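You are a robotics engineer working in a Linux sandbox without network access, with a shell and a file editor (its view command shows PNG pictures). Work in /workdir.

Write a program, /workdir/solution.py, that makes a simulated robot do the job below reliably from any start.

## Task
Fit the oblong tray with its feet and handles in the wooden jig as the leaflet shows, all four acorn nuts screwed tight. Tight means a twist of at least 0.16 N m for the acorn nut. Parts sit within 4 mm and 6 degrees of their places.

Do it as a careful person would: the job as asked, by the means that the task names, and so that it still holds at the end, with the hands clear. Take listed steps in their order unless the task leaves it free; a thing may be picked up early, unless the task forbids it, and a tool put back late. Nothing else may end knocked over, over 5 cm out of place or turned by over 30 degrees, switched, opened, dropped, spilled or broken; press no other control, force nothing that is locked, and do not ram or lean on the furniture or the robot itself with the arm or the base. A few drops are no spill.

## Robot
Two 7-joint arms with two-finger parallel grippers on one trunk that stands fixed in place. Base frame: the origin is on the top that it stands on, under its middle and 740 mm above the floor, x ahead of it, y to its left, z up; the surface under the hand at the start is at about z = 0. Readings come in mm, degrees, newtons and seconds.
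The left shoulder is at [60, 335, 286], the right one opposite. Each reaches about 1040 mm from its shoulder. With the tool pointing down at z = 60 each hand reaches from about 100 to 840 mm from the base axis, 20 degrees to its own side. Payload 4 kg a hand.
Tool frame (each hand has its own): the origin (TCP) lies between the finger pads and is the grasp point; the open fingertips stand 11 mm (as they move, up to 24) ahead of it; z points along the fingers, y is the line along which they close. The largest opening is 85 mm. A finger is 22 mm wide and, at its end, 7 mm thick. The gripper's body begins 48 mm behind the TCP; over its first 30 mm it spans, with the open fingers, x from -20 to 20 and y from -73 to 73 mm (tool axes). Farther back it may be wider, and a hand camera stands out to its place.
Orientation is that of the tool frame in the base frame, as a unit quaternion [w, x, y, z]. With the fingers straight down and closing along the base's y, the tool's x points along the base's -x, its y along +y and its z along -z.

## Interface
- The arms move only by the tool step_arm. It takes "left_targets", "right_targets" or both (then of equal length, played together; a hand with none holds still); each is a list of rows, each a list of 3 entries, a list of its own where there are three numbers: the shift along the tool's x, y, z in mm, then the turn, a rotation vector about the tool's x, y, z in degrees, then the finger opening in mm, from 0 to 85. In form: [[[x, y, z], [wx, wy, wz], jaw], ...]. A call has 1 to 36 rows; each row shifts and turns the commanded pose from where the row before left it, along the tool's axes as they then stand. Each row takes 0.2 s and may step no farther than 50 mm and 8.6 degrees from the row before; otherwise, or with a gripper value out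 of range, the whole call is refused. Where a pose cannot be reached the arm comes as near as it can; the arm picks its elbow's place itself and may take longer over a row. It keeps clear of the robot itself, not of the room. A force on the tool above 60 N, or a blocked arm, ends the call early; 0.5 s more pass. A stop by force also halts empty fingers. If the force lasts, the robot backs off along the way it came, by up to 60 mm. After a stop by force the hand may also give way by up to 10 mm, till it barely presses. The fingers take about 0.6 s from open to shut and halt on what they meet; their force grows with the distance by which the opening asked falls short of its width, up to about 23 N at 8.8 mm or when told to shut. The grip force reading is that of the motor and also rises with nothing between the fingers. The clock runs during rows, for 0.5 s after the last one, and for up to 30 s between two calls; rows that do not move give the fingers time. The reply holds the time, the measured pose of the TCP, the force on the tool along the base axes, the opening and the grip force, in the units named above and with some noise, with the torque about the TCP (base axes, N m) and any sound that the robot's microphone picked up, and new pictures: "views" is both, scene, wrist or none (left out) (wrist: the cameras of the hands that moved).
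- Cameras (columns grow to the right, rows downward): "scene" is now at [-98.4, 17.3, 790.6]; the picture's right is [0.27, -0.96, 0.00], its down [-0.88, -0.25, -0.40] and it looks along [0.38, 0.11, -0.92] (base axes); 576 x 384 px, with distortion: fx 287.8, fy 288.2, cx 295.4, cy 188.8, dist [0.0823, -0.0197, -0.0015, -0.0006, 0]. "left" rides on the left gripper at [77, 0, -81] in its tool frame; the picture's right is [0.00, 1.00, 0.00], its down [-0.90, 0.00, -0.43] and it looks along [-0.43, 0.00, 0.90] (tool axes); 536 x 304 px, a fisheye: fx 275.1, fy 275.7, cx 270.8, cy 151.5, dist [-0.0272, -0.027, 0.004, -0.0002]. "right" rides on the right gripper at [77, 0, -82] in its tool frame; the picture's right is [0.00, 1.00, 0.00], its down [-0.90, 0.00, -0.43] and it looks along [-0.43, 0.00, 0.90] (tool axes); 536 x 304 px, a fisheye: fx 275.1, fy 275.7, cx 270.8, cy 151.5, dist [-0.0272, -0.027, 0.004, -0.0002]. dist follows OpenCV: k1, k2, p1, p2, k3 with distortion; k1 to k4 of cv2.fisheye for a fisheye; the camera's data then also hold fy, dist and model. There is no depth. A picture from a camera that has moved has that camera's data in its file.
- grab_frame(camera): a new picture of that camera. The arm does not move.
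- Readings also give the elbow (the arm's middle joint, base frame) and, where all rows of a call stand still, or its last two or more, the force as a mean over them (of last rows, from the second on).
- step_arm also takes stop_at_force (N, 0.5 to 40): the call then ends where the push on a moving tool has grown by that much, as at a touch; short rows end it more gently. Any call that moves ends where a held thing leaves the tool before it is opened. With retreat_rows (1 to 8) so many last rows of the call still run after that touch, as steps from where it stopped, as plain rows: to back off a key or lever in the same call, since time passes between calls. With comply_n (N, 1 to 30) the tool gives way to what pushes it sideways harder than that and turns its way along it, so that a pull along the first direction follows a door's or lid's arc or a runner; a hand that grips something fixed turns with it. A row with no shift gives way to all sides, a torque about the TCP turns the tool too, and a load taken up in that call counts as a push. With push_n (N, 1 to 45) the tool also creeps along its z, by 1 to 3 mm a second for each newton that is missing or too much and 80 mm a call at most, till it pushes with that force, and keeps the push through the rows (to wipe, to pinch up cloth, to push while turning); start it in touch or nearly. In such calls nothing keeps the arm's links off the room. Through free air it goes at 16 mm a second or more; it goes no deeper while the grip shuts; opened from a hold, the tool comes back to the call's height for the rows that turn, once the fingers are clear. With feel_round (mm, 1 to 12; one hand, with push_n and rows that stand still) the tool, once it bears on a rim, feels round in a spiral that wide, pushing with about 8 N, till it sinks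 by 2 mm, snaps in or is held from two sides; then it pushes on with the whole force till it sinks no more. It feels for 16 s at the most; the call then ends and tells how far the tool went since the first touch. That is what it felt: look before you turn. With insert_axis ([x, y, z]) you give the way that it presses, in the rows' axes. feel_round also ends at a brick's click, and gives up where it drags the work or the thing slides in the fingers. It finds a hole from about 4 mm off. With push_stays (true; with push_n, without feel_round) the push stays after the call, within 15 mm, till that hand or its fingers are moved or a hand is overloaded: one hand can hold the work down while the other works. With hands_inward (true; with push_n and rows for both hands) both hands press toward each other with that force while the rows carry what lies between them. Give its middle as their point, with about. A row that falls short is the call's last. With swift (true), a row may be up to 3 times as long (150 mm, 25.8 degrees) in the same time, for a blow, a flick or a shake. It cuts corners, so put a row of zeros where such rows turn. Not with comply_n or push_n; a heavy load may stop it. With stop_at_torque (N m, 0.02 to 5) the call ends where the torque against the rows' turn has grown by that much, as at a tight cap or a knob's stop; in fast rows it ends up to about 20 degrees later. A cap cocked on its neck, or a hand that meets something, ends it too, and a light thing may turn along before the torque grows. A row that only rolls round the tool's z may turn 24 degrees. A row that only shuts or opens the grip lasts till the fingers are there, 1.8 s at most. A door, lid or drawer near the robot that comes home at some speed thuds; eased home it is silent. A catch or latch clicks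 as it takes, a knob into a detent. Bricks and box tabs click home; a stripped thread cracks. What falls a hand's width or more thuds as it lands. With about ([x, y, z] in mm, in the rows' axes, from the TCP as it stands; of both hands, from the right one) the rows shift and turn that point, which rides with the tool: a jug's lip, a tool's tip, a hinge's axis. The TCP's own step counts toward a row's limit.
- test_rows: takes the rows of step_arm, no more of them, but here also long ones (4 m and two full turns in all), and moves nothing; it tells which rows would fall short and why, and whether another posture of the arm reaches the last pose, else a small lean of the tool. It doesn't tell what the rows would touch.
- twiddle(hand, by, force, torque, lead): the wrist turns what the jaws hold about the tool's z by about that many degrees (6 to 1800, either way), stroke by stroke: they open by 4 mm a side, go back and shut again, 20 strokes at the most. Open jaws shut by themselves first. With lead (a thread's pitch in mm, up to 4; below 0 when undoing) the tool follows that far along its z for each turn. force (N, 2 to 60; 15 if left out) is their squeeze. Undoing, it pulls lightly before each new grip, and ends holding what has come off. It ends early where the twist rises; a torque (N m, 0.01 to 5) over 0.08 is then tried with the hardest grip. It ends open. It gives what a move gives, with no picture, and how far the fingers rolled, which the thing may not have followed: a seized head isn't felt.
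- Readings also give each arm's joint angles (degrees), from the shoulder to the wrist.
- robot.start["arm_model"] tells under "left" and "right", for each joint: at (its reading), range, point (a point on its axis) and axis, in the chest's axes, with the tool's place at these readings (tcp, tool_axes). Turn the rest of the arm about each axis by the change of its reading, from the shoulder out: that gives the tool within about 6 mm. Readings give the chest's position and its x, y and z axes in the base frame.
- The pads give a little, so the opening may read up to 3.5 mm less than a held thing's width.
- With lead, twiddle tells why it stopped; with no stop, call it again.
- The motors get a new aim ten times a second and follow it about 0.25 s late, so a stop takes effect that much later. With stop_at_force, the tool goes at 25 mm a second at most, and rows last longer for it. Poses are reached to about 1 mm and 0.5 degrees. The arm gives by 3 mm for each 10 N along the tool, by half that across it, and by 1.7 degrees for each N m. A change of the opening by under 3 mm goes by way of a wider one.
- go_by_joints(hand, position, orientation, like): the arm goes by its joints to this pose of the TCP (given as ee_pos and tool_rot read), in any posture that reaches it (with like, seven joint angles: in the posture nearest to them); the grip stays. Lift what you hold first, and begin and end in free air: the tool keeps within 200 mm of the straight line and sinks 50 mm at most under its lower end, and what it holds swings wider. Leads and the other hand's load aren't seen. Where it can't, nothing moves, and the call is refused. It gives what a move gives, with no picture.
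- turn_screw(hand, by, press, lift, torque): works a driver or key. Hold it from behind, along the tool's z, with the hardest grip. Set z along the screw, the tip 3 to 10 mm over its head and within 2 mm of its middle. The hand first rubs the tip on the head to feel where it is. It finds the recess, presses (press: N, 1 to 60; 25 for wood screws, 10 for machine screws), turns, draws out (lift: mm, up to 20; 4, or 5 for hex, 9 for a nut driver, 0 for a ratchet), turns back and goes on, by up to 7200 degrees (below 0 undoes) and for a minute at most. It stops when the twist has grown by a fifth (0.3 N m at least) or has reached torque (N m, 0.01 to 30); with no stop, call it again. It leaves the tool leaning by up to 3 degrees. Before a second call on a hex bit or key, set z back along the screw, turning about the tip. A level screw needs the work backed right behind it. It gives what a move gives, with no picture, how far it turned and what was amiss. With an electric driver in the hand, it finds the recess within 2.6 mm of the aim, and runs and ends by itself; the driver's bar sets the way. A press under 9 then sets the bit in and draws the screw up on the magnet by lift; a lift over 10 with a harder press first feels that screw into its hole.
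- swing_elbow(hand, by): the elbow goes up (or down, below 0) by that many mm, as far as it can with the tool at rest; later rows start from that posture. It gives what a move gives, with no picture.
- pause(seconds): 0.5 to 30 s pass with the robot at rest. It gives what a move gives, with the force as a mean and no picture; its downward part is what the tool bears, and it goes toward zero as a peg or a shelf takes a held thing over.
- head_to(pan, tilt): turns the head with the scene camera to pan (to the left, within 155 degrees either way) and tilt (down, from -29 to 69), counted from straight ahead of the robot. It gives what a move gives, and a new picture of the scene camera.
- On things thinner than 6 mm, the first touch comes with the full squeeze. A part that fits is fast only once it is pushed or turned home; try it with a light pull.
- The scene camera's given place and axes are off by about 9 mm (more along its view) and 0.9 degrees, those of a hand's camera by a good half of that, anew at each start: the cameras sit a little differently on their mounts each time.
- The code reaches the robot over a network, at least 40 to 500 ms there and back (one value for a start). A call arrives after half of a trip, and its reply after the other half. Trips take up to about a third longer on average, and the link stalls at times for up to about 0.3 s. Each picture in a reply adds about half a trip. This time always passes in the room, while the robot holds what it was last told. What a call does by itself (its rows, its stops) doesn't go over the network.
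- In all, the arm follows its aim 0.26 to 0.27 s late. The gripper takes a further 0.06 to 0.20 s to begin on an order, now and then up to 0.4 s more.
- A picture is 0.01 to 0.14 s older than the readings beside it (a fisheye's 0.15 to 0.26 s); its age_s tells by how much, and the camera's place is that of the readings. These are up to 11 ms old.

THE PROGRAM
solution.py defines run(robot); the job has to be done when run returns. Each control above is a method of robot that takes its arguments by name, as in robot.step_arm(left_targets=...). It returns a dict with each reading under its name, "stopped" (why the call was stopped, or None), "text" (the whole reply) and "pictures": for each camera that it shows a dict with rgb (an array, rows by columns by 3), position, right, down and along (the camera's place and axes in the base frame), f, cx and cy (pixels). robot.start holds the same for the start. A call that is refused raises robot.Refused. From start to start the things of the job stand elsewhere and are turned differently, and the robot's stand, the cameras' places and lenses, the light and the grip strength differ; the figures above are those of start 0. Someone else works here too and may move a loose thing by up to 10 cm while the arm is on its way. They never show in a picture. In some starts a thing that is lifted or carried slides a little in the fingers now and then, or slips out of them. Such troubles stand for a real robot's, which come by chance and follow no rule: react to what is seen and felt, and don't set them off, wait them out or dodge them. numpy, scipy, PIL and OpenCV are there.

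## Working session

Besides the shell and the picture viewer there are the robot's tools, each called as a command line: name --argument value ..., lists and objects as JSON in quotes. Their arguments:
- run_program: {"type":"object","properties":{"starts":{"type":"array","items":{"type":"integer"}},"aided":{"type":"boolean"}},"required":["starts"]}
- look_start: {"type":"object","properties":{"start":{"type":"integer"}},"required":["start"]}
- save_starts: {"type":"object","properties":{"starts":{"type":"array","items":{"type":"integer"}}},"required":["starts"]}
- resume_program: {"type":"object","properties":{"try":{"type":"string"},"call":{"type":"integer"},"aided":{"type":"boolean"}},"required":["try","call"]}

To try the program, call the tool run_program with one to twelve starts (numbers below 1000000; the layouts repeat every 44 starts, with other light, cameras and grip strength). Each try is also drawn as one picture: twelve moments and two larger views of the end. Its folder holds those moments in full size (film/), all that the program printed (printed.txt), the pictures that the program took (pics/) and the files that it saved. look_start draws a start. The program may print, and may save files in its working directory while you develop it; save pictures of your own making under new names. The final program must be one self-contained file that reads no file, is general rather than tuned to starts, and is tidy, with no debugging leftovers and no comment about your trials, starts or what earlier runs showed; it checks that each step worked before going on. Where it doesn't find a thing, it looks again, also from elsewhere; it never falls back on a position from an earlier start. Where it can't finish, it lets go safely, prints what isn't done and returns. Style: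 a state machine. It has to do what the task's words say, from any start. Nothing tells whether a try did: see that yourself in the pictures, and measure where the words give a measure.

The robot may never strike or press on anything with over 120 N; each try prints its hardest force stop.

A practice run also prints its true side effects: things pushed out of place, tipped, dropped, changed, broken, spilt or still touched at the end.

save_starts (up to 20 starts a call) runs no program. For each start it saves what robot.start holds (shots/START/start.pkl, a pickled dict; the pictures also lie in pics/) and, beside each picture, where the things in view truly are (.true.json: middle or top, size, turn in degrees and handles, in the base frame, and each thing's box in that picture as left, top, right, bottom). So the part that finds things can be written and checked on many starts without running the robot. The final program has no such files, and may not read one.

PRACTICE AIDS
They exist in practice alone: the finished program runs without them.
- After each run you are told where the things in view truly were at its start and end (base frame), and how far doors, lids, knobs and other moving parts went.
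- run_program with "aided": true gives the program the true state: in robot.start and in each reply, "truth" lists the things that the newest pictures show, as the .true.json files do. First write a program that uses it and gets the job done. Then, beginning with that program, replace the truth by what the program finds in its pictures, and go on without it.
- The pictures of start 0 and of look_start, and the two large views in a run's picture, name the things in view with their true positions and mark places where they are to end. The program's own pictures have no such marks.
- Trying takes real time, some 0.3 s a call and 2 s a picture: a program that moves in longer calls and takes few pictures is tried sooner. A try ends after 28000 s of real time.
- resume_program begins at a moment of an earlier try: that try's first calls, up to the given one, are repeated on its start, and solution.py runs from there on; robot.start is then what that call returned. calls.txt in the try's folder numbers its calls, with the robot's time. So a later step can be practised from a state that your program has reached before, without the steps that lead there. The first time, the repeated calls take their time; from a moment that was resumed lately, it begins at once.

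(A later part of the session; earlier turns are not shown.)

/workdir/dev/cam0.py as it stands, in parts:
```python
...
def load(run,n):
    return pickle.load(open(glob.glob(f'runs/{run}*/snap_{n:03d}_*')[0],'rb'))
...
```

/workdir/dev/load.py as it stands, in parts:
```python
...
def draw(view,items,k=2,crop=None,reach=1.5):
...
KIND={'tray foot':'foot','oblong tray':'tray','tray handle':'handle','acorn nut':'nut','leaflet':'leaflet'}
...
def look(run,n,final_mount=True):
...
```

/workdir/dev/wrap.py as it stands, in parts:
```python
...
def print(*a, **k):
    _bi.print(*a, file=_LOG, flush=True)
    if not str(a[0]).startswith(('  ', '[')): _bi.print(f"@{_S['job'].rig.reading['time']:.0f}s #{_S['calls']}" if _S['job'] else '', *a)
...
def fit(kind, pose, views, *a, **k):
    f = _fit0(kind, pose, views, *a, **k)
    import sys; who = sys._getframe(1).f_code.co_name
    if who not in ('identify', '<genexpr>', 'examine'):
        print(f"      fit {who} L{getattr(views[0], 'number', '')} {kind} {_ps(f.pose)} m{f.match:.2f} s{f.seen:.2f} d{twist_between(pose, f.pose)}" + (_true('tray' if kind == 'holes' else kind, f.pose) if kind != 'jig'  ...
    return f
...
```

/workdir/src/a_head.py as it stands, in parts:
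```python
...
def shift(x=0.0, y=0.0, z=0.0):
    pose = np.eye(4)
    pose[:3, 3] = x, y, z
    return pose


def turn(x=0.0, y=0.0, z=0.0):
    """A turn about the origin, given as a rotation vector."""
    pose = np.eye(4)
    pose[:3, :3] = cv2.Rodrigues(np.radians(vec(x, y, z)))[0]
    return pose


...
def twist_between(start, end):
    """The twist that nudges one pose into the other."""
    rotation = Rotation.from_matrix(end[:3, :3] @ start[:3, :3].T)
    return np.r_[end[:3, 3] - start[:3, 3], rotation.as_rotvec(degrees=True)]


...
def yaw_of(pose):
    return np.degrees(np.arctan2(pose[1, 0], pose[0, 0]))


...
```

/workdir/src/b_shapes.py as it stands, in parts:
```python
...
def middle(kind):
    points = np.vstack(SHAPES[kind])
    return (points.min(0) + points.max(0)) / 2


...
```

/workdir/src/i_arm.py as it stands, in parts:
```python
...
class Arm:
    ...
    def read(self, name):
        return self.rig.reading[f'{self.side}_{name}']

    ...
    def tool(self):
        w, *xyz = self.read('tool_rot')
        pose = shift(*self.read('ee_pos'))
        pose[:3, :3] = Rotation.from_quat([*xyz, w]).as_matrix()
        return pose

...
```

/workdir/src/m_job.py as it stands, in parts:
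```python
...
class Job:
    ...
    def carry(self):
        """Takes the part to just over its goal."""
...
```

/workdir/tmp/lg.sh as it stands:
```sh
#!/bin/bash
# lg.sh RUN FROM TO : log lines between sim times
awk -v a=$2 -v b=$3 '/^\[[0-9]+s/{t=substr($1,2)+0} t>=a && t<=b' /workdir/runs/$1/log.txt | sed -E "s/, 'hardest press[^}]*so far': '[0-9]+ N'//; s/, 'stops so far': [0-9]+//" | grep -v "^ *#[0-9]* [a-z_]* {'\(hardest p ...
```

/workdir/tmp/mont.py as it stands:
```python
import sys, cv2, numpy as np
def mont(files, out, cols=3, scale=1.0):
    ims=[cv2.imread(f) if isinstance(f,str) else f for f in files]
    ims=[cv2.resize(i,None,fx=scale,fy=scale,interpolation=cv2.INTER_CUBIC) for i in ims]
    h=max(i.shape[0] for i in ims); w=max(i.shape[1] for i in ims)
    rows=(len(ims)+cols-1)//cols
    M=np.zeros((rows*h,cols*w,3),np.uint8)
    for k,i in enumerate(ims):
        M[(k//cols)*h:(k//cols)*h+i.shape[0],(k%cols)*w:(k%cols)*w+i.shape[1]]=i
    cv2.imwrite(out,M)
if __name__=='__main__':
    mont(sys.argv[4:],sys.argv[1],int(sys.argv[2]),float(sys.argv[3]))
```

```bash
cd /workdir; tmp/lg.sh 030_start15 100 960 230 | grep -v "^\[.*\] \(take_stock\|choose\)" | head -230
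```

```text
[121s #76 cpu14] study
      fit search L17 tray (787.6 10.8 0.0 y113.2 t0.0) m0.88 s1.00 d[-4.4  2.8  0.   0.   0.  -1.8] err[0.6 -0.2 -0.4 y0.2 T0 z0]
      fit search L18 tray (787.8 9.1 0.0 y113.4 t0.0) m0.84 s0.97 d[ 3.8  1.1  0.   0.   0.  -1.6] err[0.8 -1.9 -0.4 y0.4 T0 z0]
      fit examine_tray L17 tray (787.3 10.7 0.0 y113.2 t0.0) m0.87 s0.98 d[-0.1  0.1  0.   0.   0.   0. ] err[0.3 -0.3 -0.4 y0.2 T0 z0]
      examine_tray L[17, 18] -> tray (787.3 10.7 0.0 y113.2 t0.0) q0.87 err[0.3 -0.3 -0.4 y0.2 T0 z0]
      spot L17 
      spot L18 
[157s #87 cpu15] study
      spot L19 handle q0.70 (25 -134 0) err[0.6 -0.7 -0.7 y0.2 T0 z0] | foot q0.35 (369 -129 0) err[-7.6 -256.6 -0.5 y-29.7 T0 z0] | foot q1.03 (103 -130 0) err[0.8 -0.6 -0.5 y1.7 T0 z0] | nut q1.06 (158 -164 0) err[0.6 0.1 -0.5 y
[168s #91 cpu15] study
      spot L20 foot q0.52 (378 127 0) err[0.8 -1.1 -0.5 y9.5 T0 z0] | nut q0.84 (325 129 0) err[0.1 0.3 -0.5 y-0.0 T0 z0] | nut q1.13 (161 235 0) err[1.7 -0.9 -0.5 y-0.0 T0 z0]
      spot L21 handle q0.27 (23 -133 0) err[-0.9 -0.5 -0.7 y0.2 T0 z0] | handle q0.15 (407 -150 0) err[-4.2 -0.3 -0.7 y3.2 T0 z0] | foot q0.21 (103 -130 0) err[1.2 -0.9 -0.5 y-26.5 T0 z0] | foot q0.18 (379 126 0) err[2.2 -1.8 -0.5
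      spot L22 handle q0.27 (24 -134 0) err[-0.3 -0.7 -0.7 y0.3 T0 z0] | handle q0.16 (411 -149 0) err[0.2 1.2 -0.7 y-1.1 T0 z0] | foot q0.11 (-74 -36 0) err[-0.3 -1.3 -0.5 y20.8 T0 z0] | foot q0.20 (434 162 0) err[1.1 0.7 -0.5 y-
      spot L23 handle q0.19 (410 -152 0) err[-1.2 -1.7 -0.7 y-0.4 T0 z0] | handle q0.02 (22 -136 0) err[-1.5 -3.0 -0.7 y1.0 T0 z0] | foot q0.19 (102 -132 0) err[-0.4 -2.9 -0.5 y-20.3 T0 z0] | nut q0.18 (155 -165 0) err[-2.5 -1.0 -
      spot L24 handle q0.24 (22 -134 0) err[-2.0 -1.3 -0.7 y0.4 T0 z0] | handle q0.17 (407 -147 0) err[-4.0 2.6 -0.7 y-1.1 T0 z0] | foot q0.19 (102 -131 0) err[-0.3 -1.5 -0.5 y-20.8 T0 z0] | foot q0.19 (379 128 0) err[1.5 0.2 -0.5
      spot L25 handle q0.18 (410 -149 0) err[-0.5 0.6 -0.7 y-0.6 T0 z0] | handle q0.27 (25 -133 0) err[0.8 -0.3 -0.7 y0.1 T0 z0] | foot q0.17 (439 162 0) err[5.7 1.2 -0.5 y9.8 T0 z0] | foot q0.19 (383 128 0) err[5.6 0.3 -0.5 y17.1
      spot L26 handle q0.18 (412 -154 0) err[1.3 -3.8 -0.7 y-1.1 T0 z0] | nut q0.19 (208 -124 0) err[-2.3 -2.0 -0.5 y-0.0 T0 z0] | foot q0.19 (434 158 0) err[0.7 -2.7 -0.5 y5.8 T0 z0] | foot q0.22 (378 125 0) err[0.9 -2.8 -0.5 y-0
[225s #118 cpu28] study
      spot L27 handle q0.46 (23 -134 0) err[-0.9 -0.9 -0.7 y0.3 T0 z0] | foot q0.72 (-74 -36 0) err[0.0 -1.4 -0.5 y1.4 T0 z0]
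      stock handle (411.2 -151.1 0.0 y60.8 t0.0) q0.78 sure
      stock foot (433.2 159.7 0.0 y19.8 t0.0) q0.80 sure
      stock foot (378.1 126.1 0.0 y5.5 t0.0) q0.77 sure
      stock tray (787.3 10.7 0.0 y113.2 t0.0) q1.00 sure
      stock handle (24.6 -133.7 0.0 y8.2 t0.0) q0.70 sure
      stock foot (102.8 -129.6 0.0 y31.7 t0.0) q1.03 sure
      stock nut (157.6 -163.9 0.0 y-2.1 t0.0) q1.06 sure
      stock nut (210.0 -122.5 0.0 y-0.3 t0.0) q1.04 sure
      stock nut (325.1 129.3 0.0 y-3.7 t0.0) q0.84 sure
      stock nut (160.7 235.1 0.0 y2.8 t0.0) q1.13 sure
      stock foot (-74.0 -36.4 0.0 y14.4 t0.0) q0.72 sure
      plan foot (433.2 159.7 0.0 y19.8 t0.0) q0.80 -> foot 1: left cost 0.4 skew 0.0 goal (552.6 20.9 11.0 y0.0 t0.0)
[240s #125 cpu29] approach
      relocate L28 foot was err[0.2 -1.3 -0.5 y0.8 T0 z0] -> (433.1 160.5 0.0 y18.8 t0.0) err[0.1 -0.5 -0.5 y-0.2 T0 z0]
[256s #130 cpu30] grasp
      fit gripped L29 foot (433.6 160.6 0.0 y19.3 t0.0) m0.78 s0.51 d[0.5 0.1 0.  0.  0.  0.5] err[0.6 -0.4 -0.5 y0.3 T0 z0]
[268s #137 cpu30] carry
      #139 step_arm {'STOP': 'stopped in row 8 (left hand): the held thing left the tool; the commanded pose is now the measured one'}
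the foot has slipped out of the fingers
[271s #139 cpu30] recover
[276s #141 cpu30] study
      examine L[30, 31] at [527.  55.  24.] -> NONE
      examine L[30, 31, 32] at [527.  55.  24.] -> NONE
      spot L30 foot-lying q0.87 (440 150 11) err[1.5 -0.8 -0.6 y-2.1 T90 z0]
      spot L31 foot-lying q0.83 (441 150 11) err[2.5 -1.6 -0.6 y-1.6 T90 z0]
      spot L32 foot-lying q0.69 (439 150 11) err[1.0 -1.6 -0.6 y-1.2 T90 z0]
[300s #156 cpu31] study
      fit at_rest L33 foot (439.4 150.3 11.4 y-70.5 t90.0) m0.72 s1.00 d[-0.1  0.3  0.  -0.   0.   1.4] err[1.2 -0.8 -0.6 y-1.5 T90 z0]
      examine L[33, 34] at [449. 127.  11.] -> foot (439.4 150.3 11.4 y-70.5 t90.0) q0.81 err[1.2 -0.8 -0.6 y-1.5 T90 z0]
      spot L33 
      spot L34 
      stock handle (411.2 -151.1 0.0 y60.8 t0.0) q0.78 sure
      stock foot (378.1 126.1 0.0 y5.5 t0.0) q0.77 sure
      stock tray (787.3 10.7 0.0 y113.2 t0.0) q1.00 sure
      stock handle (24.6 -133.7 0.0 y8.2 t0.0) q0.70 sure
      stock foot (102.8 -129.6 0.0 y31.7 t0.0) q1.03 sure
      stock nut (157.6 -163.9 0.0 y-2.1 t0.0) q1.06 sure
      stock nut (210.0 -122.5 0.0 y-0.3 t0.0) q1.04 sure
      stock nut (325.1 129.3 0.0 y-3.7 t0.0) q0.84 sure
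      stock nut (160.7 235.1 0.0 y2.8 t0.0) q1.13 sure
      stock foot (-74.0 -36.4 0.0 y14.4 t0.0) q0.72 sure
      stock foot (439.4 150.3 11.4 y-70.5 t90.0) q1.00 sure
[316s #166 cpu32] inspect
      plan foot (439.4 150.3 11.4 y-70.5 t90.0) q1.00 -> None: right cost 0.5 skew 0.0 goal (208.0 -8.0 0.0 y-45.0 t0.0)
[322s #169 cpu33] approach
      fit relocate L35 foot (439.3 150.8 9.9 y-65.7 t88.4) m0.85 s1.00 d[-0.1  0.4 -1.5 -1.5 -0.7 -0.5] err[0.9 -0.5 -1.4 y3.3 T90 z0]
      relocate L35 foot was err[1.2 -0.8 -0.6 y-1.5 T90 z0] -> (439.4 150.3 11.4 y-70.5 t90.0) err[1.2 -0.8 -0.6 y-1.5 T90 z0]
[328s #173 cpu33] grasp
      fit gripped L36 foot (439.5 150.8 11.4 y-71.6 t90.0) m0.57 s0.75 d[ 0.1  0.4  0.  -0.  -0.  -1.1] err[0.9 -0.5 -0.6 y-3.6 T90 z0]
[342s #180 cpu33] carry
[349s #184 cpu33] set_down
      HELD foot  err[0.7 -1.8 -0.6 y-0.1 T1 z23] w 23.1 23.1
      lowered: off goal [ 0.3  0.5  0.4 -0.2  0.2 -0.1] F[0.0, -1.0, 0.0] w23.1 touch
[360s #190 cpu33] study
      fit at_rest L39 foot (208.2 -7.4 0.0 y43.5 t0.0) m0.87 s1.00 d[0.  0.1 0.  0.  0.  0.9] err[0.2 -1.4 -0.5 y-0.5 T0 z0]
      examine L[39, 40] at [208.  -7.  24.] -> foot (208.2 -7.4 0.0 y43.5 t0.0) q0.85 err[0.2 -1.4 -0.5 y-0.5 T0 z0]
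      spot L39 
      spot L40 
      stock handle (411.2 -151.1 0.0 y60.8 t0.0) q0.78 sure
      stock foot (378.1 126.1 0.0 y5.5 t0.0) q0.77 sure
      stock tray (787.3 10.7 0.0 y113.2 t0.0) q1.00 sure
      stock handle (24.6 -133.7 0.0 y8.2 t0.0) q0.70 sure
      stock foot (102.8 -129.6 0.0 y31.7 t0.0) q1.03 sure
      stock nut (157.6 -163.9 0.0 y-2.1 t0.0) q1.06 sure
      stock nut (210.0 -122.5 0.0 y-0.3 t0.0) q1.04 sure
      stock nut (325.1 129.3 0.0 y-3.7 t0.0) q0.84 sure
      stock nut (160.7 235.1 0.0 y2.8 t0.0) q1.13 sure
      stock foot (-74.0 -36.4 0.0 y14.4 t0.0) q0.72 sure
      stock foot (208.2 -7.4 0.0 y43.5 t0.0) q1.00 sure
[370s #198 cpu34] inspect
      plan foot (208.2 -7.4 0.0 y43.5 t0.0) q1.00 -> foot 1: right cost 0.3 skew 0.2 goal (552.6 20.9 11.0 y0.0 t0.0)
[374s #200 cpu35] approach
      relocate L41 foot was err[0.2 -1.4 -0.5 y-0.5 T0 z0] -> (208.0 -7.7 0.0 y44.4 t0.0) err[0.0 -1.7 -0.5 y0.4 T0 z0]
[378s #204 cpu35] grasp
      fit gripped L42 foot (208.4 -8.3 0.0 y44.3 t0.0) m0.76 s0.55 d[ 0.3 -0.6  0.   0.   0.  -0.1] err[0.4 -1.3 -0.5 y0.3 T0 z0]
[390s #211 cpu35] carry
[394s #213 cpu35] seat
      HELD foot  err[-0.0 -1.6 -0.5 y0.2 T0 z33] w 22.7 22.7
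      lowered: off goal [-0.5  0.6  6.4  0.3  0.2  0.2] F[0.3, -0.2, 0.0] w22.7 touch
      lowered: off goal [-0.7 -0.5  0.3 -0.1 -0.2 -0.3] F[-1.1, -0.1, 0.6] w22.7 touch
[410s #221 cpu35] release
      fit shows L44 foot (552.6 20.6 11.0 y-1.6 t0.0) m0.69 s1.00 d[ 0.  -0.2  0.   0.   0.  -1.7] err[0.6 -1.4 -0.5 y-1.6 T0 z11]
      plan foot (378.1 126.1 0.0 y5.5 t0.0) q0.77 -> foot 2: right cost 0.1 skew 0.0 goal (552.7 -83.1 11.0 y0.0 t0.0)
[418s #227 cpu36] approach
      relocate L45 foot was err[1.1 -1.9 -0.5 y-2.5 T0 z0] -> (377.8 126.3 0.0 y7.9 t0.0) err[0.8 -1.7 -0.5 y-0.1 T0 z0]
[423s #231 cpu36] grasp
      fit gripped L46 foot (378.2 126.5 0.0 y8.1 t0.0) m0.60 s0.49 d[0.3 0.2 0.  0.  0.  0.2] err[0.2 -0.5 -0.5 y0.1 T0 z0]
[435s #238 cpu36] carry
[438s #240 cpu36] seat
      HELD foot  err[0.3 -0.6 -0.2 y0.3 T0 z32] w 22.7 22.7
      lowered: off goal [ 0.5  1.6  6.4 -0.4 -0.2  0.2] F[-0.7, -0.1, 0.0] w22.7 touch
      lowered: off goal [-0.   0.6  0.3  0.4  0.2 -0.2] F[0.2, 1.2, 1.0] w22.7 touch
[454s #248 cpu36] release
      fit shows L48 foot (552.5 -83.6 11.0 y-0.4 t0.0) m0.68 s1.00 d[-0.1 -0.4  0.   0.   0.  -0.4] err[0.5 -1.6 -0.5 y-0.4 T0 z11]
      plan foot (102.8 -129.6 0.0 y31.7 t0.0) q1.03 -> foot 3: left cost 0.3 skew 0.2 goal (348.6 20.8 11.0 y90.0 t0.0)
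[465s #255 cpu37] approach
      relocate L49 foot was err[0.8 -0.6 -0.5 y1.7 T0 z0] -> (103.4 -129.9 0.0 y30.0 t0.0) err[1.4 -0.9 -0.5 y-0.0 T0 z0]
[473s #259 cpu37] grasp
      fit gripped L50 foot (104.4 -132.4 0.0 y28.6 t0.0) m0.92 s0.48 d[ 1.  -2.5  0.   0.   0.  -1.4] err[1.4 -1.4 -0.5 y0.6 T0 z0]
[485s #266 cpu37] carry
[489s #268 cpu37] seat
      HELD foot  err[1.9 0.6 3.0 y1.9 T0 z31] w 22.5 22.5
      lowered: off goal [-0.2 -1.   9.8  0.1  0.2 -0.1] F[0.8, -0.5, -0.3] w22.5 touch
      lowered: off goal [ 0.3  0.8  9.5  0.5 -0.   0.4] F[-1.1, 1.0, 0.4] w22.5 touch
      lowered: off goal [-0.6 -0.9  9.6 -0.3  0.1 -0.2] F[-0.6, 0.1, 1.1] w22.5 touch
[515s #279 cpu37] carry
[518s #283 cpu37] seat
      HELD foot  err[1.2 0.5 0.7 y0.2 T0 z31] w 22.5 22.5
      lowered: off goal [ 0.1 -0.3  8.4  0.  -0.2  0.3] F[0.3, 0.2, 0.4] w22.5 touch
      lowered: off goal [ 0.5  1.1  1.5 -0.  -0.  -0.2] F[1.4, 1.4, 0.4] w22.5 touch
[534s #291 cpu37] release
      fit shows L54 foot (348.5 21.4 11.0 y-0.1 t0.0) m0.83 s1.00 d[-0.1  0.6  0.   0.   0.  -0.1] err[0.5 -0.6 -0.5 y-0.1 T0 z11]
      plan foot (-74.0 -36.4 0.0 y14.4 t0.0) q0.72 -> foot 4: right cost 1.7 skew 0.6 goal (348.7 -83.2 11.0 y-90.0 t0.0)
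[545s #298 cpu38] approach
      relocate L55 foot was err[0.0 -1.4 -0.5 y1.4 T0 z0] -> (-73.2 -36.0 0.0 y12.7 t0.0) err[0.8 -1.0 -0.5 y-0.3 T0 z0]
[559s #303 cpu39] grasp
      fit gripped L56 foot (-73.2 -36.1 0.0 y12.7 t0.0) m0.83 s0.30 d[-0.  -0.1  0.   0.   0.  -0. ] err[0.8 -0.1 -0.5 y-0.3 T0 z0]
[571s #310 cpu39] carry
[577s #312 cpu39] seat
      HELD foot  err[-0.3 -0.4 0.2 y0.2 T0 z32] w 22.8 22.8
      lowered: off goal [ 0.7  0.   7.1  0.1 -0.2 -0.3] F[0.2, -0.2, 0.2] w22.8 touch
      lowered: off goal [-0.5  0.2  0.2  0.   0.2  0.1] F[-1.0, 1.0, -0.4] w22.8 touch
[593s #320 cpu39] release
      fit shows L58 foot (350.0 -85.5 11.0 y-0.5 t0.0) m0.44 s1.00 d[ 1.4 -2.2  0.   0.   0.  -0.5] err[2.0 -3.5 -0.5 y-0.5 T0 z11]
      fit shows L59 foot (348.7 -83.1 11.0 y0.0 t0.0) m0.93 s1.00 d[0.1 0.2 0.  0.  0.  0. ] err[0.7 -1.1 -0.5 y0.0 T0 z11]
[605s #329 cpu39] inspect
      fit shows L60 foot (553.2 21.1 11.0 y0.2 t0.0) m0.78 s1.00 d[0.6 0.3 0.  0.  0.  0.2] err[1.2 -0.9 -0.5 y0.2 T0 z11]
      fit shows L60 foot (552.7 -83.1 11.0 y0.0 t0.0) m0.00 s0.00 d[0. 0. 0. 0. 0. 0.] err[0.7 -1.1 -0.5 y0.0 T0 z11]
      fit shows L61 foot (552.5 -83.3 11.0 y-0.2 t0.0) m0.99 s1.00 d[-0.1 -0.1  0.   0.   0.  -0.3] err[0.5 -1.3 -0.5 y-0.2 T0 z11]
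      fit shows L60 foot (348.8 21.2 11.0 y0.1 t0.0) m0.88 s1.00 d[0.2 0.4 0.  0.  0.  0.1] err[0.8 -0.8 -0.5 y0.1 T0 z11]
      fit shows L60 foot (349.1 -83.7 11.0 y0.5 t0.0) m0.84 s1.00 d[ 0.4 -0.5  0.   0.   0.   0.5] err[1.1 -1.7 -0.5 y0.5 T0 z11]
      spot L60 
      plan handle (411.2 -151.1 0.0 y60.8 t0.0) q0.78 -> None: right cost 0.3 skew 0.1 goal (208.0 88.0 0.0 y90.0 t0.0)
[616s #340 cpu41] approach
      relocate L62 handle was err[0.2 -1.1 -0.7 y-0.2 T0 z0] -> (411.0 -150.5 0.0 y60.8 t0.0) err[-0.0 -0.5 -0.7 y-0.2 T0 z0]
[623s #344 cpu41] grasp
      fit gripped L63 handle (410.9 -150.6 0.0 y61.0 t0.0) m1.00 s0.54 d[-0.1 -0.2  0.   0.   0.   0.1] err[-0.1 -0.6 -0.7 y-0.0 T0 z0]
[634s #351 cpu41] carry
      #353 step_arm {'STOP': 'stopped in row 7 (right hand): the held thing left the tool; the commanded pose is now the measured one'}
the handle has slipped out of the fingers
[637s #353 cpu41] recover
[637s #353 cpu41] study
      examine L[64, 65] at [350. -34.  42.] -> NONE
      examine L[64, 65, 66] at [350. -34.  42.] -> NONE
      spot L64 handle q0.35 (419 -153 0) err[1.9 -2.2 -0.7 y-1.2 T0 z0]
      spot L65 handle q0.39 (418 -152 0) err[0.6 -1.1 -0.7 y-0.2 T0 z0]
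      spot L66 handle q0.24 (419 -153 0) err[1.6 -1.9 -0.7 y-0.5 T0 z0]
[654s #367 cpu42] study
      fit at_rest L67 handle (417.6 -152.1 0.0 y61.6 t0.0) m0.74 s0.96 d[-0.2  0.5  0.   0.   0.   0.3] err[0.6 -1.1 -0.7 y-0.4 T0 z0]
      examine L[67, 68] at [ 418. -152.   24.] -> handle (417.6 -152.1 0.0 y61.6 t0.0) q0.70 err[0.6 -1.1 -0.7 y-0.4 T0 z0]
      spot L67 
      spot L68 
      stock tray (787.3 10.7 0.0 y113.2 t0.0) q1.00 sure
      stock handle (24.6 -133.7 0.0 y8.2 t0.0) q0.70 sure
      stock nut (157.6 -163.9 0.0 y-2.1 t0.0) q1.06 sure
      stock nut (210.0 -122.5 0.0 y-0.3 t0.0) q1.04 sure
      stock nut (325.1 129.3 0.0 y-3.7 t0.0) q0.84 sure
      stock nut (160.7 235.1 0.0 y2.8 t0.0) q1.13 sure
      stock handle (417.6 -152.1 0.0 y61.6 t0.0) q1.00 sure
[665s #375 cpu43] inspect
      fit shows L69 foot (552.9 20.7 11.0 y0.1 t0.0) m0.77 s1.00 d[ 0.3 -0.1  0.   0.   0.   0. ] err[0.9 -1.3 -0.5 y0.1 T0 z11]
      fit shows L69 foot (552.7 -84.0 11.0 y0.7 t0.0) m0.83 s1.00 d[ 0.  -0.9  0.   0.   0.   0.6] err[0.7 -2.0 -0.5 y0.7 T0 z11]
      fit shows L69 foot (348.2 21.0 11.0 y-0.4 t0.0) m0.73 s1.00 d[-0.4  0.2  0.   0.   0.  -0.4] err[0.2 -1.0 -0.5 y-0.4 T0 z11]
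      fit shows L69 foot (348.7 -83.2 11.0 y0.0 t0.0) m0.00 s0.00 d[0. 0. 0. 0. 0. 0.] err[0.7 -105.2 -0.5 y0.0 T0 z11]
      fit shows L70 foot (348.4 -83.5 11.0 y-0.2 t0.0) m0.68 s0.97 d[-0.3 -0.3  0.   0.   0.  -0.2] err[0.4 -1.5 -0.5 y-0.2 T0 z11]
      spot L69 
      plan handle (417.6 -152.1 0.0 y61.6 t0.0) q1.00 -> None: right cost 0.3 skew 0.1 goal (208.0 88.0 0.0 y90.0 t0.0)
[676s #385 cpu44] approach
      relocate L71 handle was err[0.6 -1.1 -0.7 y-0.4 T0 z0] -> (416.9 -151.5 0.0 y61.7 t0.0) err[-0.1 -0.5 -0.7 y-0.3 T0 z0]
[683s #389 cpu45] grasp
      fit gripped L72 handle (416.5 -151.4 0.0 y61.8 t0.0) m0.97 s0.59 d[-0.4  0.   0.   0.   0.   0. ] err[-0.5 0.6 -1.7 y-0.2 T2 z0]
[695s #396 cpu45] carry
[700s #400 cpu45] set_down
      HELD handle  err[-0.6 -0.1 -4.3 y-0.1 T2 z24] w 12.5 12.5
      lowered: off goal [ 0.7  1.6 -2.6 -0.2 -0.2  0.4] F[-0.6, 0.4, -0.1] w12.5 touch
[712s #406 cpu45] study
      fit at_rest L75 handle (209.7 89.0 0.0 y90.1 t0.0) m0.60 s0.99 d[-0.5  0.8  0.   0.   0.   0.2] err[0.7 -2.0 -0.7 y0.1 T0 z0]
      examine L[75, 76] at [209.  90.  22.] -> handle (209.7 89.0 0.0 y90.1 t0.0) q0.62 err[0.7 -2.0 -0.7 y0.1 T0 z0]
      spot L75 
      spot L76 
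      stock tray (787.3 10.7 0.0 y113.2 t0.0) q1.00 sure
      stock handle (24.6 -133.7 0.0 y8.2 t0.0) q0.70 sure
      stock nut (157.6 -163.9 0.0 y-2.1 t0.0) q1.06 sure
      stock nut (210.0 -122.5 0.0 y-0.3 t0.0) q1.04 sure
      stock nut (325.1 129.3 0.0 y-3.7 t0.0) q0.84 sure
      stock nut (160.7 235.1 0.0 y2.8 t0.0) q1.13 sure
      stock handle (209.7 89.0 0.0 y90.1 t0.0) q1.00 sure
      plan tray (787.3 10.7 0.0 y113.2 t0.0) q1.00 -> tray: right cost 1.8 skew 0.6 goal (450.6 -31.2 43.0 y-180.0 t0.0)
[722s #415 cpu46] approach
      fit relocate L77 tray (787.4 14.3 0.0 y112.7 t0.0) m0.70 s0.61 d[ 0.1  3.6  0.   0.   0.  -0.5] err[0.4 3.3 -0.4 y-0.3 T0 z0]
      relocate L77 tray was err[0.3 -0.3 -0.4 y0.2 T0 z0] -> (787.3 10.7 0.0 y113.2 t0.0) err[0.3 -0.3 -0.4 y0.2 T0 z0]
[734s #419 cpu46] grasp
      fit relocate L78 tray (794.3 -6.6 0.0 y116.8 t0.0) m0.54 s0.40 d[  7.  -17.3   0.    0.    0.    3.7] err[6.3 -18.6 -6.4 y2.8 T4 z-1]
      relocate L78 tray was err[-0.7 -1.3 -6.4 y-0.8 T4 z-1] -> NONE
the tray is not where it was
[744s #425 cpu46] recover
[749s #427 cpu47] study
      fit search L79 tray (789.3 10.5 0.0 y113.4 t0.0) m0.77 s0.88 d[ 5.3 -5.5  0.   0.   0.   3.4] err[0.3 -1.5 -0.4 y-0.6 T0 z0]
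      fit search L80 tray (789.0 12.0 0.0 y113.6 t0.0) m0.88 s0.87 d[-3.   4.   0.   0.   0.  -1.4] err[0.0 -0.0 -0.4 y-0.4 T0 z0]
      fit examine_tray L79 tray (789.0 11.6 0.0 y113.3 t0.0) m0.81 s0.88 d[-0.1  0.1  0.   0.   0.  -0. ] err[-0.0 -0.4 -0.4 y-0.7 T0 z0]
      examine_tray L[79, 80] -> tray (789.0 11.6 0.0 y113.3 t0.0) q0.81 err[-0.0 -0.4 -0.4 y-0.7 T0 z0]
      spot L79 
      spot L80 
      stock handle (24.6 -133.7 0.0 y8.2 t0.0) q0.70 sure
      stock nut (157.6 -163.9 0.0 y-2.1 t0.0) q1.06 sure
      stock nut (210.0 -122.5 0.0 y-0.3 t0.0) q1.04 sure
      stock nut (325.1 129.3 0.0 y-3.7 t0.0) q0.84 sure
      stock nut (160.7 235.1 0.0 y2.8 t0.0) q1.13 sure
      stock handle (209.7 89.0 0.0 y90.1 t0.0) q1.00 sure
      stock tray (789.0 11.6 0.0 y113.3 t0.0) q1.00 sure
[769s #438 cpu48] inspect
```

```bash
cd /workdir && tmp/lg.sh 030_start15 769 1130 200 | grep -v "^\[.*\] \(take_stock\|choose\)\|stock \|fit shows\|spot L[0-9]* $" | head -120; ls -la --time-style=full-iso runs/030_start15/look_000.pkl runs/030_start15/log.txt runs/030_start12/log.txt
```

```text
[769s #438 cpu48] inspect
      plan tray (789.0 11.6 0.0 y113.3 t0.0) q1.00 -> tray: left cost 2.5 skew 0.2 goal (450.6 -31.2 43.0 y0.0 t0.0)
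[793s #449 cpu49] approach
      fit relocate L83 tray (791.3 15.2 0.0 y113.6 t0.0) m0.79 s0.68 d[2.4 3.6 0.  0.  0.  0.3] err[2.3 3.2 -0.4 y-0.4 T0 z0]
      relocate L83 tray was err[-0.0 -0.4 -0.4 y-0.7 T0 z0] -> (789.0 11.6 0.0 y113.3 t0.0) err[-0.0 -0.4 -0.4 y-0.7 T0 z0]
[801s #453 cpu49] grasp
      fit relocate L84 tray (793.7 5.5 0.0 y113.7 t0.0) m0.63 s0.45 d[ 4.8 -6.1  0.   0.   0.   0.4] err[4.7 -6.5 -6.4 y0.7 T4 z-1]
      relocate L84 tray was err[-0.0 -0.4 -6.4 y0.3 T4 z-1] -> (789.0 11.6 0.0 y113.3 t0.0) err[-0.0 -0.4 -6.4 y0.3 T4 z-1]
[813s #460 cpu49] carry
[829s #463 cpu49] line_up_tray
      fit line_up_tray L85 tray (453.9 -31.2 82.3 y-0.1 t4.4) m1.00 s0.53 d[ 1.1 -1.   6.4 -4.5  0.1 -0. ] err[0.8 -0.4 -0.1 y-0.1 T4 z75]
      fit line_up_tray L85 holes (453.4 -31.8 82.4 y-0.1 t4.1) m0.97 s0.80 d[-0.5 -0.6  0.1  0.3 -0.3  0. ] err[0.3 -1.0 0.0 y-0.1 T4 z75]
      fit line_up_tray L86 tray (451.8 -31.5 74.5 y0.4 t0.7) m1.00 s0.55 d[ 0.5  0.7 -0.4 -0.2  0.3 -0.1] err[0.8 -1.3 0.1 y0.4 T0 z73]
      fit line_up_tray L86 holes (451.3 -32.0 74.5 y0.6 t0.3) m1.00 s0.87 d[-0.5 -0.5  0.   0.4 -0.2  0.1] err[0.3 -1.9 0.1 y0.6 T0 z73]
[841s #471 cpu49] seat
      lowered: off goal [ 0.4 -0.4  0.2 -0.1 -0.1  0. ] F[0.8, -1.0, -2.2] w2.4 touch
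[849s #473 cpu49] release
[855s #477 cpu49] inspect
      plan handle (209.7 89.0 0.0 y90.1 t0.0) q1.00 -> handle 1: right cost 0.2 skew 0.1 goal (552.6 -31.1 46.0 y0.0 t0.0)
[869s #485 cpu50] approach
      relocate L89 handle was err[0.7 -2.0 -0.7 y0.1 T0 z0] -> (208.3 89.7 0.0 y90.4 t0.0) err[-0.7 -1.3 -0.7 y0.4 T0 z0]
[874s #489 cpu50] grasp
      fit gripped L90 handle (209.1 89.4 0.0 y90.8 t0.0) m0.82 s0.65 d[ 0.8 -0.3  0.   0.   0.   0.4] err[0.1 -1.6 -0.7 y0.8 T0 z0]
[886s #496 cpu50] carry
[891s #498 cpu50] seat
      HELD handle  err[-1.0 0.4 5.5 y0.1 T1 z67] w 12.6 12.6
      lowered: off goal [-0.1  1.6 18.1 -0.  -0.1  0.2] F[0.8, -0.3, -1.6] w12.6 touch
      lowered: off goal [-0.5  1.5 16.7 -0.   0.1  0.2] F[-0.6, -0.5, -1.3] w12.6 touch
[901s #505 cpu50] carry
[904s #509 cpu51] seat
      HELD handle  err[-0.9 1.0 -4.5 y0.2 T1 z67] w 12.6 12.6
      lowered: off goal [-0.6  1.4 -3.3 -0.  -0.1 -0.1] F[-0.3, 0.1, 0.3] w12.6 free
the handle 1 does not go in
[921s #516 cpu51] recover
[921s #516 cpu51] put_away
[925s #518 cpu51] carry
[929s #522 cpu51] set_down
      HELD handle  err[-0.4 0.6 -4.4 y0.4 T2 z30] w 12.6 12.6
      lowered: off goal [ 0.7 -0.2 -2.2 -0.2 -0.2 -0.1] F[0.0, -0.4, -0.8] w12.6 touch
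[942s #528 cpu51] study
      fit at_rest L96 handle (433.0 150.8 0.0 y0.0 t0.0) m0.84 s1.00 d[0.4 0.  0.  0.  0.  0. ] err[0.0 -1.2 -0.7 y0.0 T0 z0]
      examine L[96, 97] at [433. 152.  22.] -> handle (433.0 150.8 0.0 y0.0 t0.0) q0.88 err[0.0 -1.2 -0.7 y0.0 T0 z0]
      spot L97 nut q0.00 (340 72 46) err[15.0 -57.3 45.5 y-0.0 T0 z0]
[958s #537 cpu52] inspect
      plan handle (433.0 150.8 0.0 y0.0 t0.0) q1.00 -> handle 1: right cost 0.3 skew 0.0 goal (552.6 -31.1 46.0 y0.0 t0.0)
[966s #543 cpu53] approach
      relocate L99 handle was err[0.0 -1.2 -0.7 y0.0 T0 z0] -> (433.3 150.4 0.0 y-0.2 t0.0) err[0.3 -1.6 -0.7 y-0.2 T0 z0]
[973s #547 cpu53] grasp
      fit gripped L100 handle (433.2 150.1 0.0 y-0.0 t0.0) m0.85 s0.60 d[-0.  -0.3  0.   0.   0.   0.2] err[1.2 -1.9 -0.7 y-0.0 T1 z0]
[985s #554 cpu53] carry
[989s #556 cpu53] seat
      HELD handle  err[0.4 -1.0 -1.3 y-0.0 T1 z74] w 12.3 12.3
      lowered: off goal [ 0.6 -0.2  0.1 -0.  -0.  -0. ] F[1.3, -0.4, 0.0] w12.3 touch
[1000s #562 cpu53] release
      plan handle (24.6 -133.7 0.0 y8.2 t0.0) q0.70 -> handle 2: left cost 0.4 skew 0.0 goal (348.6 -31.2 46.0 y0.0 t0.0)
[1010s #569 cpu54] approach
      relocate L103 handle was err[0.6 -0.7 -0.7 y0.2 T0 z0] -> (24.1 -134.4 0.0 y8.5 t0.0) err[0.1 -1.4 -0.7 y0.5 T0 z0]
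[1018s #573 cpu54] grasp
      fit gripped L104 handle (23.9 -134.3 0.0 y8.4 t0.0) m0.90 s0.62 d[-0.2  0.1  0.   0.   0.  -0.1] err[-1.1 -1.3 -1.7 y0.4 T2 z0]
[1030s #580 cpu54] carry
[1034s #582 cpu54] seat
      HELD handle  err[-0.8 -0.6 -0.7 y-0.2 T2 z77] w 12.7 12.7
      lowered: off goal [-1.6 -0.9  0.  -0.   0.   0.3] F[-0.3, 0.6, -0.3] w12.7 touch
[1045s #588 cpu54] release
[1050s #592 cpu54] inspect
      plan nut (325.1 129.3 0.0 y-3.7 t0.0) q0.84 -> nut 1: left cost 0.8 skew 0.2 goal (552.6 20.9 56.0 y90.0 t0.0)
[1063s #602 cpu57] approach
      relocate L109 nut was err[0.1 0.3 -0.5 y-0.0 T0 z0] -> (326.8 127.6 0.0 y-3.7 t0.0) err[1.8 -1.4 -0.5 y-0.0 T0 z0]
[1070s #606 cpu57] grasp
      fit gripped L110 nut (327.4 126.4 0.0 y-3.5 t0.0) m0.88 s0.56 d[ 0.6 -1.2  0.   0.   0.   0.2] err[1.4 -0.6 -0.5 y-0.0 T1 z0]
[1082s #613 cpu57] carry
[1087s #615 cpu57] seat
      HELD nut  err[0.8 1.0 1.3 y-0.0 T2 z74] w 23.6 23.8
      lowered: off goal [-0.4 -0.1  3.8  0.1  0.4  0.1] F[-0.8, 0.3, 0.6] w23.6 touch
      lowered: off goal [-0.2  0.7  1.4 -0.3 -0.2 -0.3] F[0.6, 0.8, 0.2] w23.6 touch
      lowered: off goal [-0.5  0.1  1.1  0.3 -0.1  0.3] F[1.4, -0.3, 0.6] w23.6 touch
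[1111s #625 cpu57] release
[1117s #628 cpu57] reach_nut
[1127s #634 cpu58] run_down
      stroke T[0.07, 0.18, 0.03] F[-4.2, -1.6, -0.1] w23.5 g36.1
      stroke T[0.12, 0.16, 0.0] F[-3.6, 2.9, -0.4] w23.6 g35.9
      stroke T[0.15, 0.04, 0.04] F[-2.9, 2.8, 0.3] w23.6 g35.7
      stroke T[0.08, 0.06, -0.02] F[-3.4, 1.2, -0.1] w23.0 g35.7
      stroke T[0.05, 0.09, 0.0] F[-2.7, 2.5, 2.3] w23.5 g35.8
      stroke T[0.04, 0.14, -0.02] F[-3.2, 0.2, 0.2] w23.5 g36.3
      stroke T[0.12, 0.07, 0.07] F[-3.0, 2.4, 0.9] w23.9 g35.9
      #642 step_arm {'STOP': 'stopped in row 28 (left hand): the torque grew by the amount asked; the commanded pose is now the measured one'}
      stroke T[-0.07, 0.13, -0.01] F[1.0, -0.4, 0.7] w23.4 g35.9
-rw-r--r-- 1 agent agent  31242 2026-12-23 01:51:06.862616360 +0000 runs/030_start12/log.txt
-rw-r--r-- 1 agent agent  36823 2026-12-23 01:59:46.453512775 +0000 runs/030_start15/log.txt
-rw-r--r-- 1 agent agent 303427 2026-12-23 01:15:39.145631663 +0000 runs/030_start15/look_000.pkl
```

```bash
cd /workdir && cat > tmp/t2.py <<'EOF'
exec(open('dev/load.py').read())
ims=[]
for n in (73,91,92,101):
    v=look('030_start15',n); side=v.d['name']; kind,lp=v.d['load'][side]; pose=v.tool@lp
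    t=min([t for t in v.truth if KIND.get(t['name'])==kind],key=lambda t:np.linalg.norm(carry(pose,middle(kind))-t['centre']))
    level = turn(z=yaw_of(v.tool @ turn(z=90)) - 90)
    print(n,v.d['state'],(carry(pose,middle(kind))-t['centre']).round(1))
    F=[fit(kind, shift(z=-drop) @ pose, [v], (1, 0.4, 5, 0.5, 2, 4), axes=level) for drop in (0,3,6,9,12)]
    for f in F: print('   ',(carry(f.pose,middle(kind))-t['centre']).round(1),twist_between(pose,f.pose).round(1),f"m{f.match:.2f} snug{f.snug:.2f} s{f.seen:.2f}")
    ims.append(draw(v,[(kind,max(F,key=lambda f:f.snug).pose)],k=2,crop=(600,560)))
cv2.imwrite('tmp/m.png',np.vstack([np.hstack(ims[:2]),np.hstack(ims[2:])]))
EOF
python3 tmp/t2.py
```

```text
73 carry [-0.4  0.3 -1.9]
    [-0.3 -0.1 -3.5] [-0.  -0.4 -1.6 -0.2  0.2  0. ] m0.88 snug0.74 s0.60
    [-0.4 -0.1 -3.8] [-0.1 -0.4 -1.9 -0.1  0.1  0. ] m0.88 snug0.74 s0.60
    [-0.4 -0.1 -3.9] [-0.1 -0.4 -2.  -0.1  0.1  0. ] m0.86 snug0.74 s0.60
    [-0.5 -0.1 -4.1] [-0.1 -0.4 -2.2 -0.2 -0.1 -0. ] m0.86 snug0.74 s0.60
    [-0.6 -0.1 -4.3] [-0.1 -0.4 -2.4 -0.2 -0.2 -0. ] m0.86 snug0.75 s0.60
91 seat [-1.   0.4  5.5]
    [-0.5  0.8 -3.9] [ 0.6  0.5 -9.4  0.2 -0.3  0.5] m0.64 snug0.44 s0.68
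    [-0.5  0.6 -3.4] [ 0.5  0.4 -8.9  0.4 -0.3  0.6] m0.63 snug0.42 s0.67
    [-0.3  1.  -5.2] [  0.8   0.6 -10.7  -0.   -0.3   0.3] m0.77 snug0.52 s0.70
    [-0.3  1.1 -5.4] [  0.8   0.7 -10.9  -0.1  -0.3   0.3] m0.77 snug0.52 s0.70
    [-0.4  1.3 -5.8] [  0.7   0.8 -11.3  -0.1  -0.3   0.4] m0.64 snug0.46 s0.72
92 carry [-1.5  0.5  6.1]
    [-1.1  0.4 -2.8] [ 0.5 -0.  -8.9  0.1 -0.2  0.6] m0.59 snug0.40 s0.67
    [-1.4  0.2 -1.1] [ 0.2 -0.1 -7.2  0.3 -0.2  1. ] m0.49 snug0.33 s0.68
    [-0.9  1.  -4.5] [  0.8   0.4 -10.6  -0.1  -0.3   0.1] m0.65 snug0.46 s0.70
    [-0.8  1.  -4.5] [  0.8   0.4 -10.6  -0.1  -0.2  -0. ] m0.76 snug0.51 s0.70
    [-0.9  1.  -4.5] [  0.8   0.3 -10.6  -0.2  -0.3   0. ] m0.77 snug0.52 s0.69
101 seat [ 0.4 -1.  -1.3]
    [ 0.7 -1.  -4.3] [ 0.4  0.3 -3.   0.6 -0.2 -0.2] m0.89 snug0.69 s0.61
    [ 0.7 -1.  -4.4] [ 0.4  0.2 -3.1  0.6 -0.2 -0.2] m0.88 snug0.69 s0.61
    [ 0.7 -0.8 -6.3] [ 0.4 -0.  -5.  -0.5 -0.2 -0.2] m0.82 snug0.64 s0.54
    [ 0.7 -0.8 -6.4] [ 0.4 -0.  -5.1 -0.5 -0.2 -0.3] m0.86 snug0.65 s0.60
    [ 0.8 -1.  -4.6] [ 0.4  0.2 -3.3  0.5 -0.2 -0.2] m0.86 snug0.68 s0.61
```

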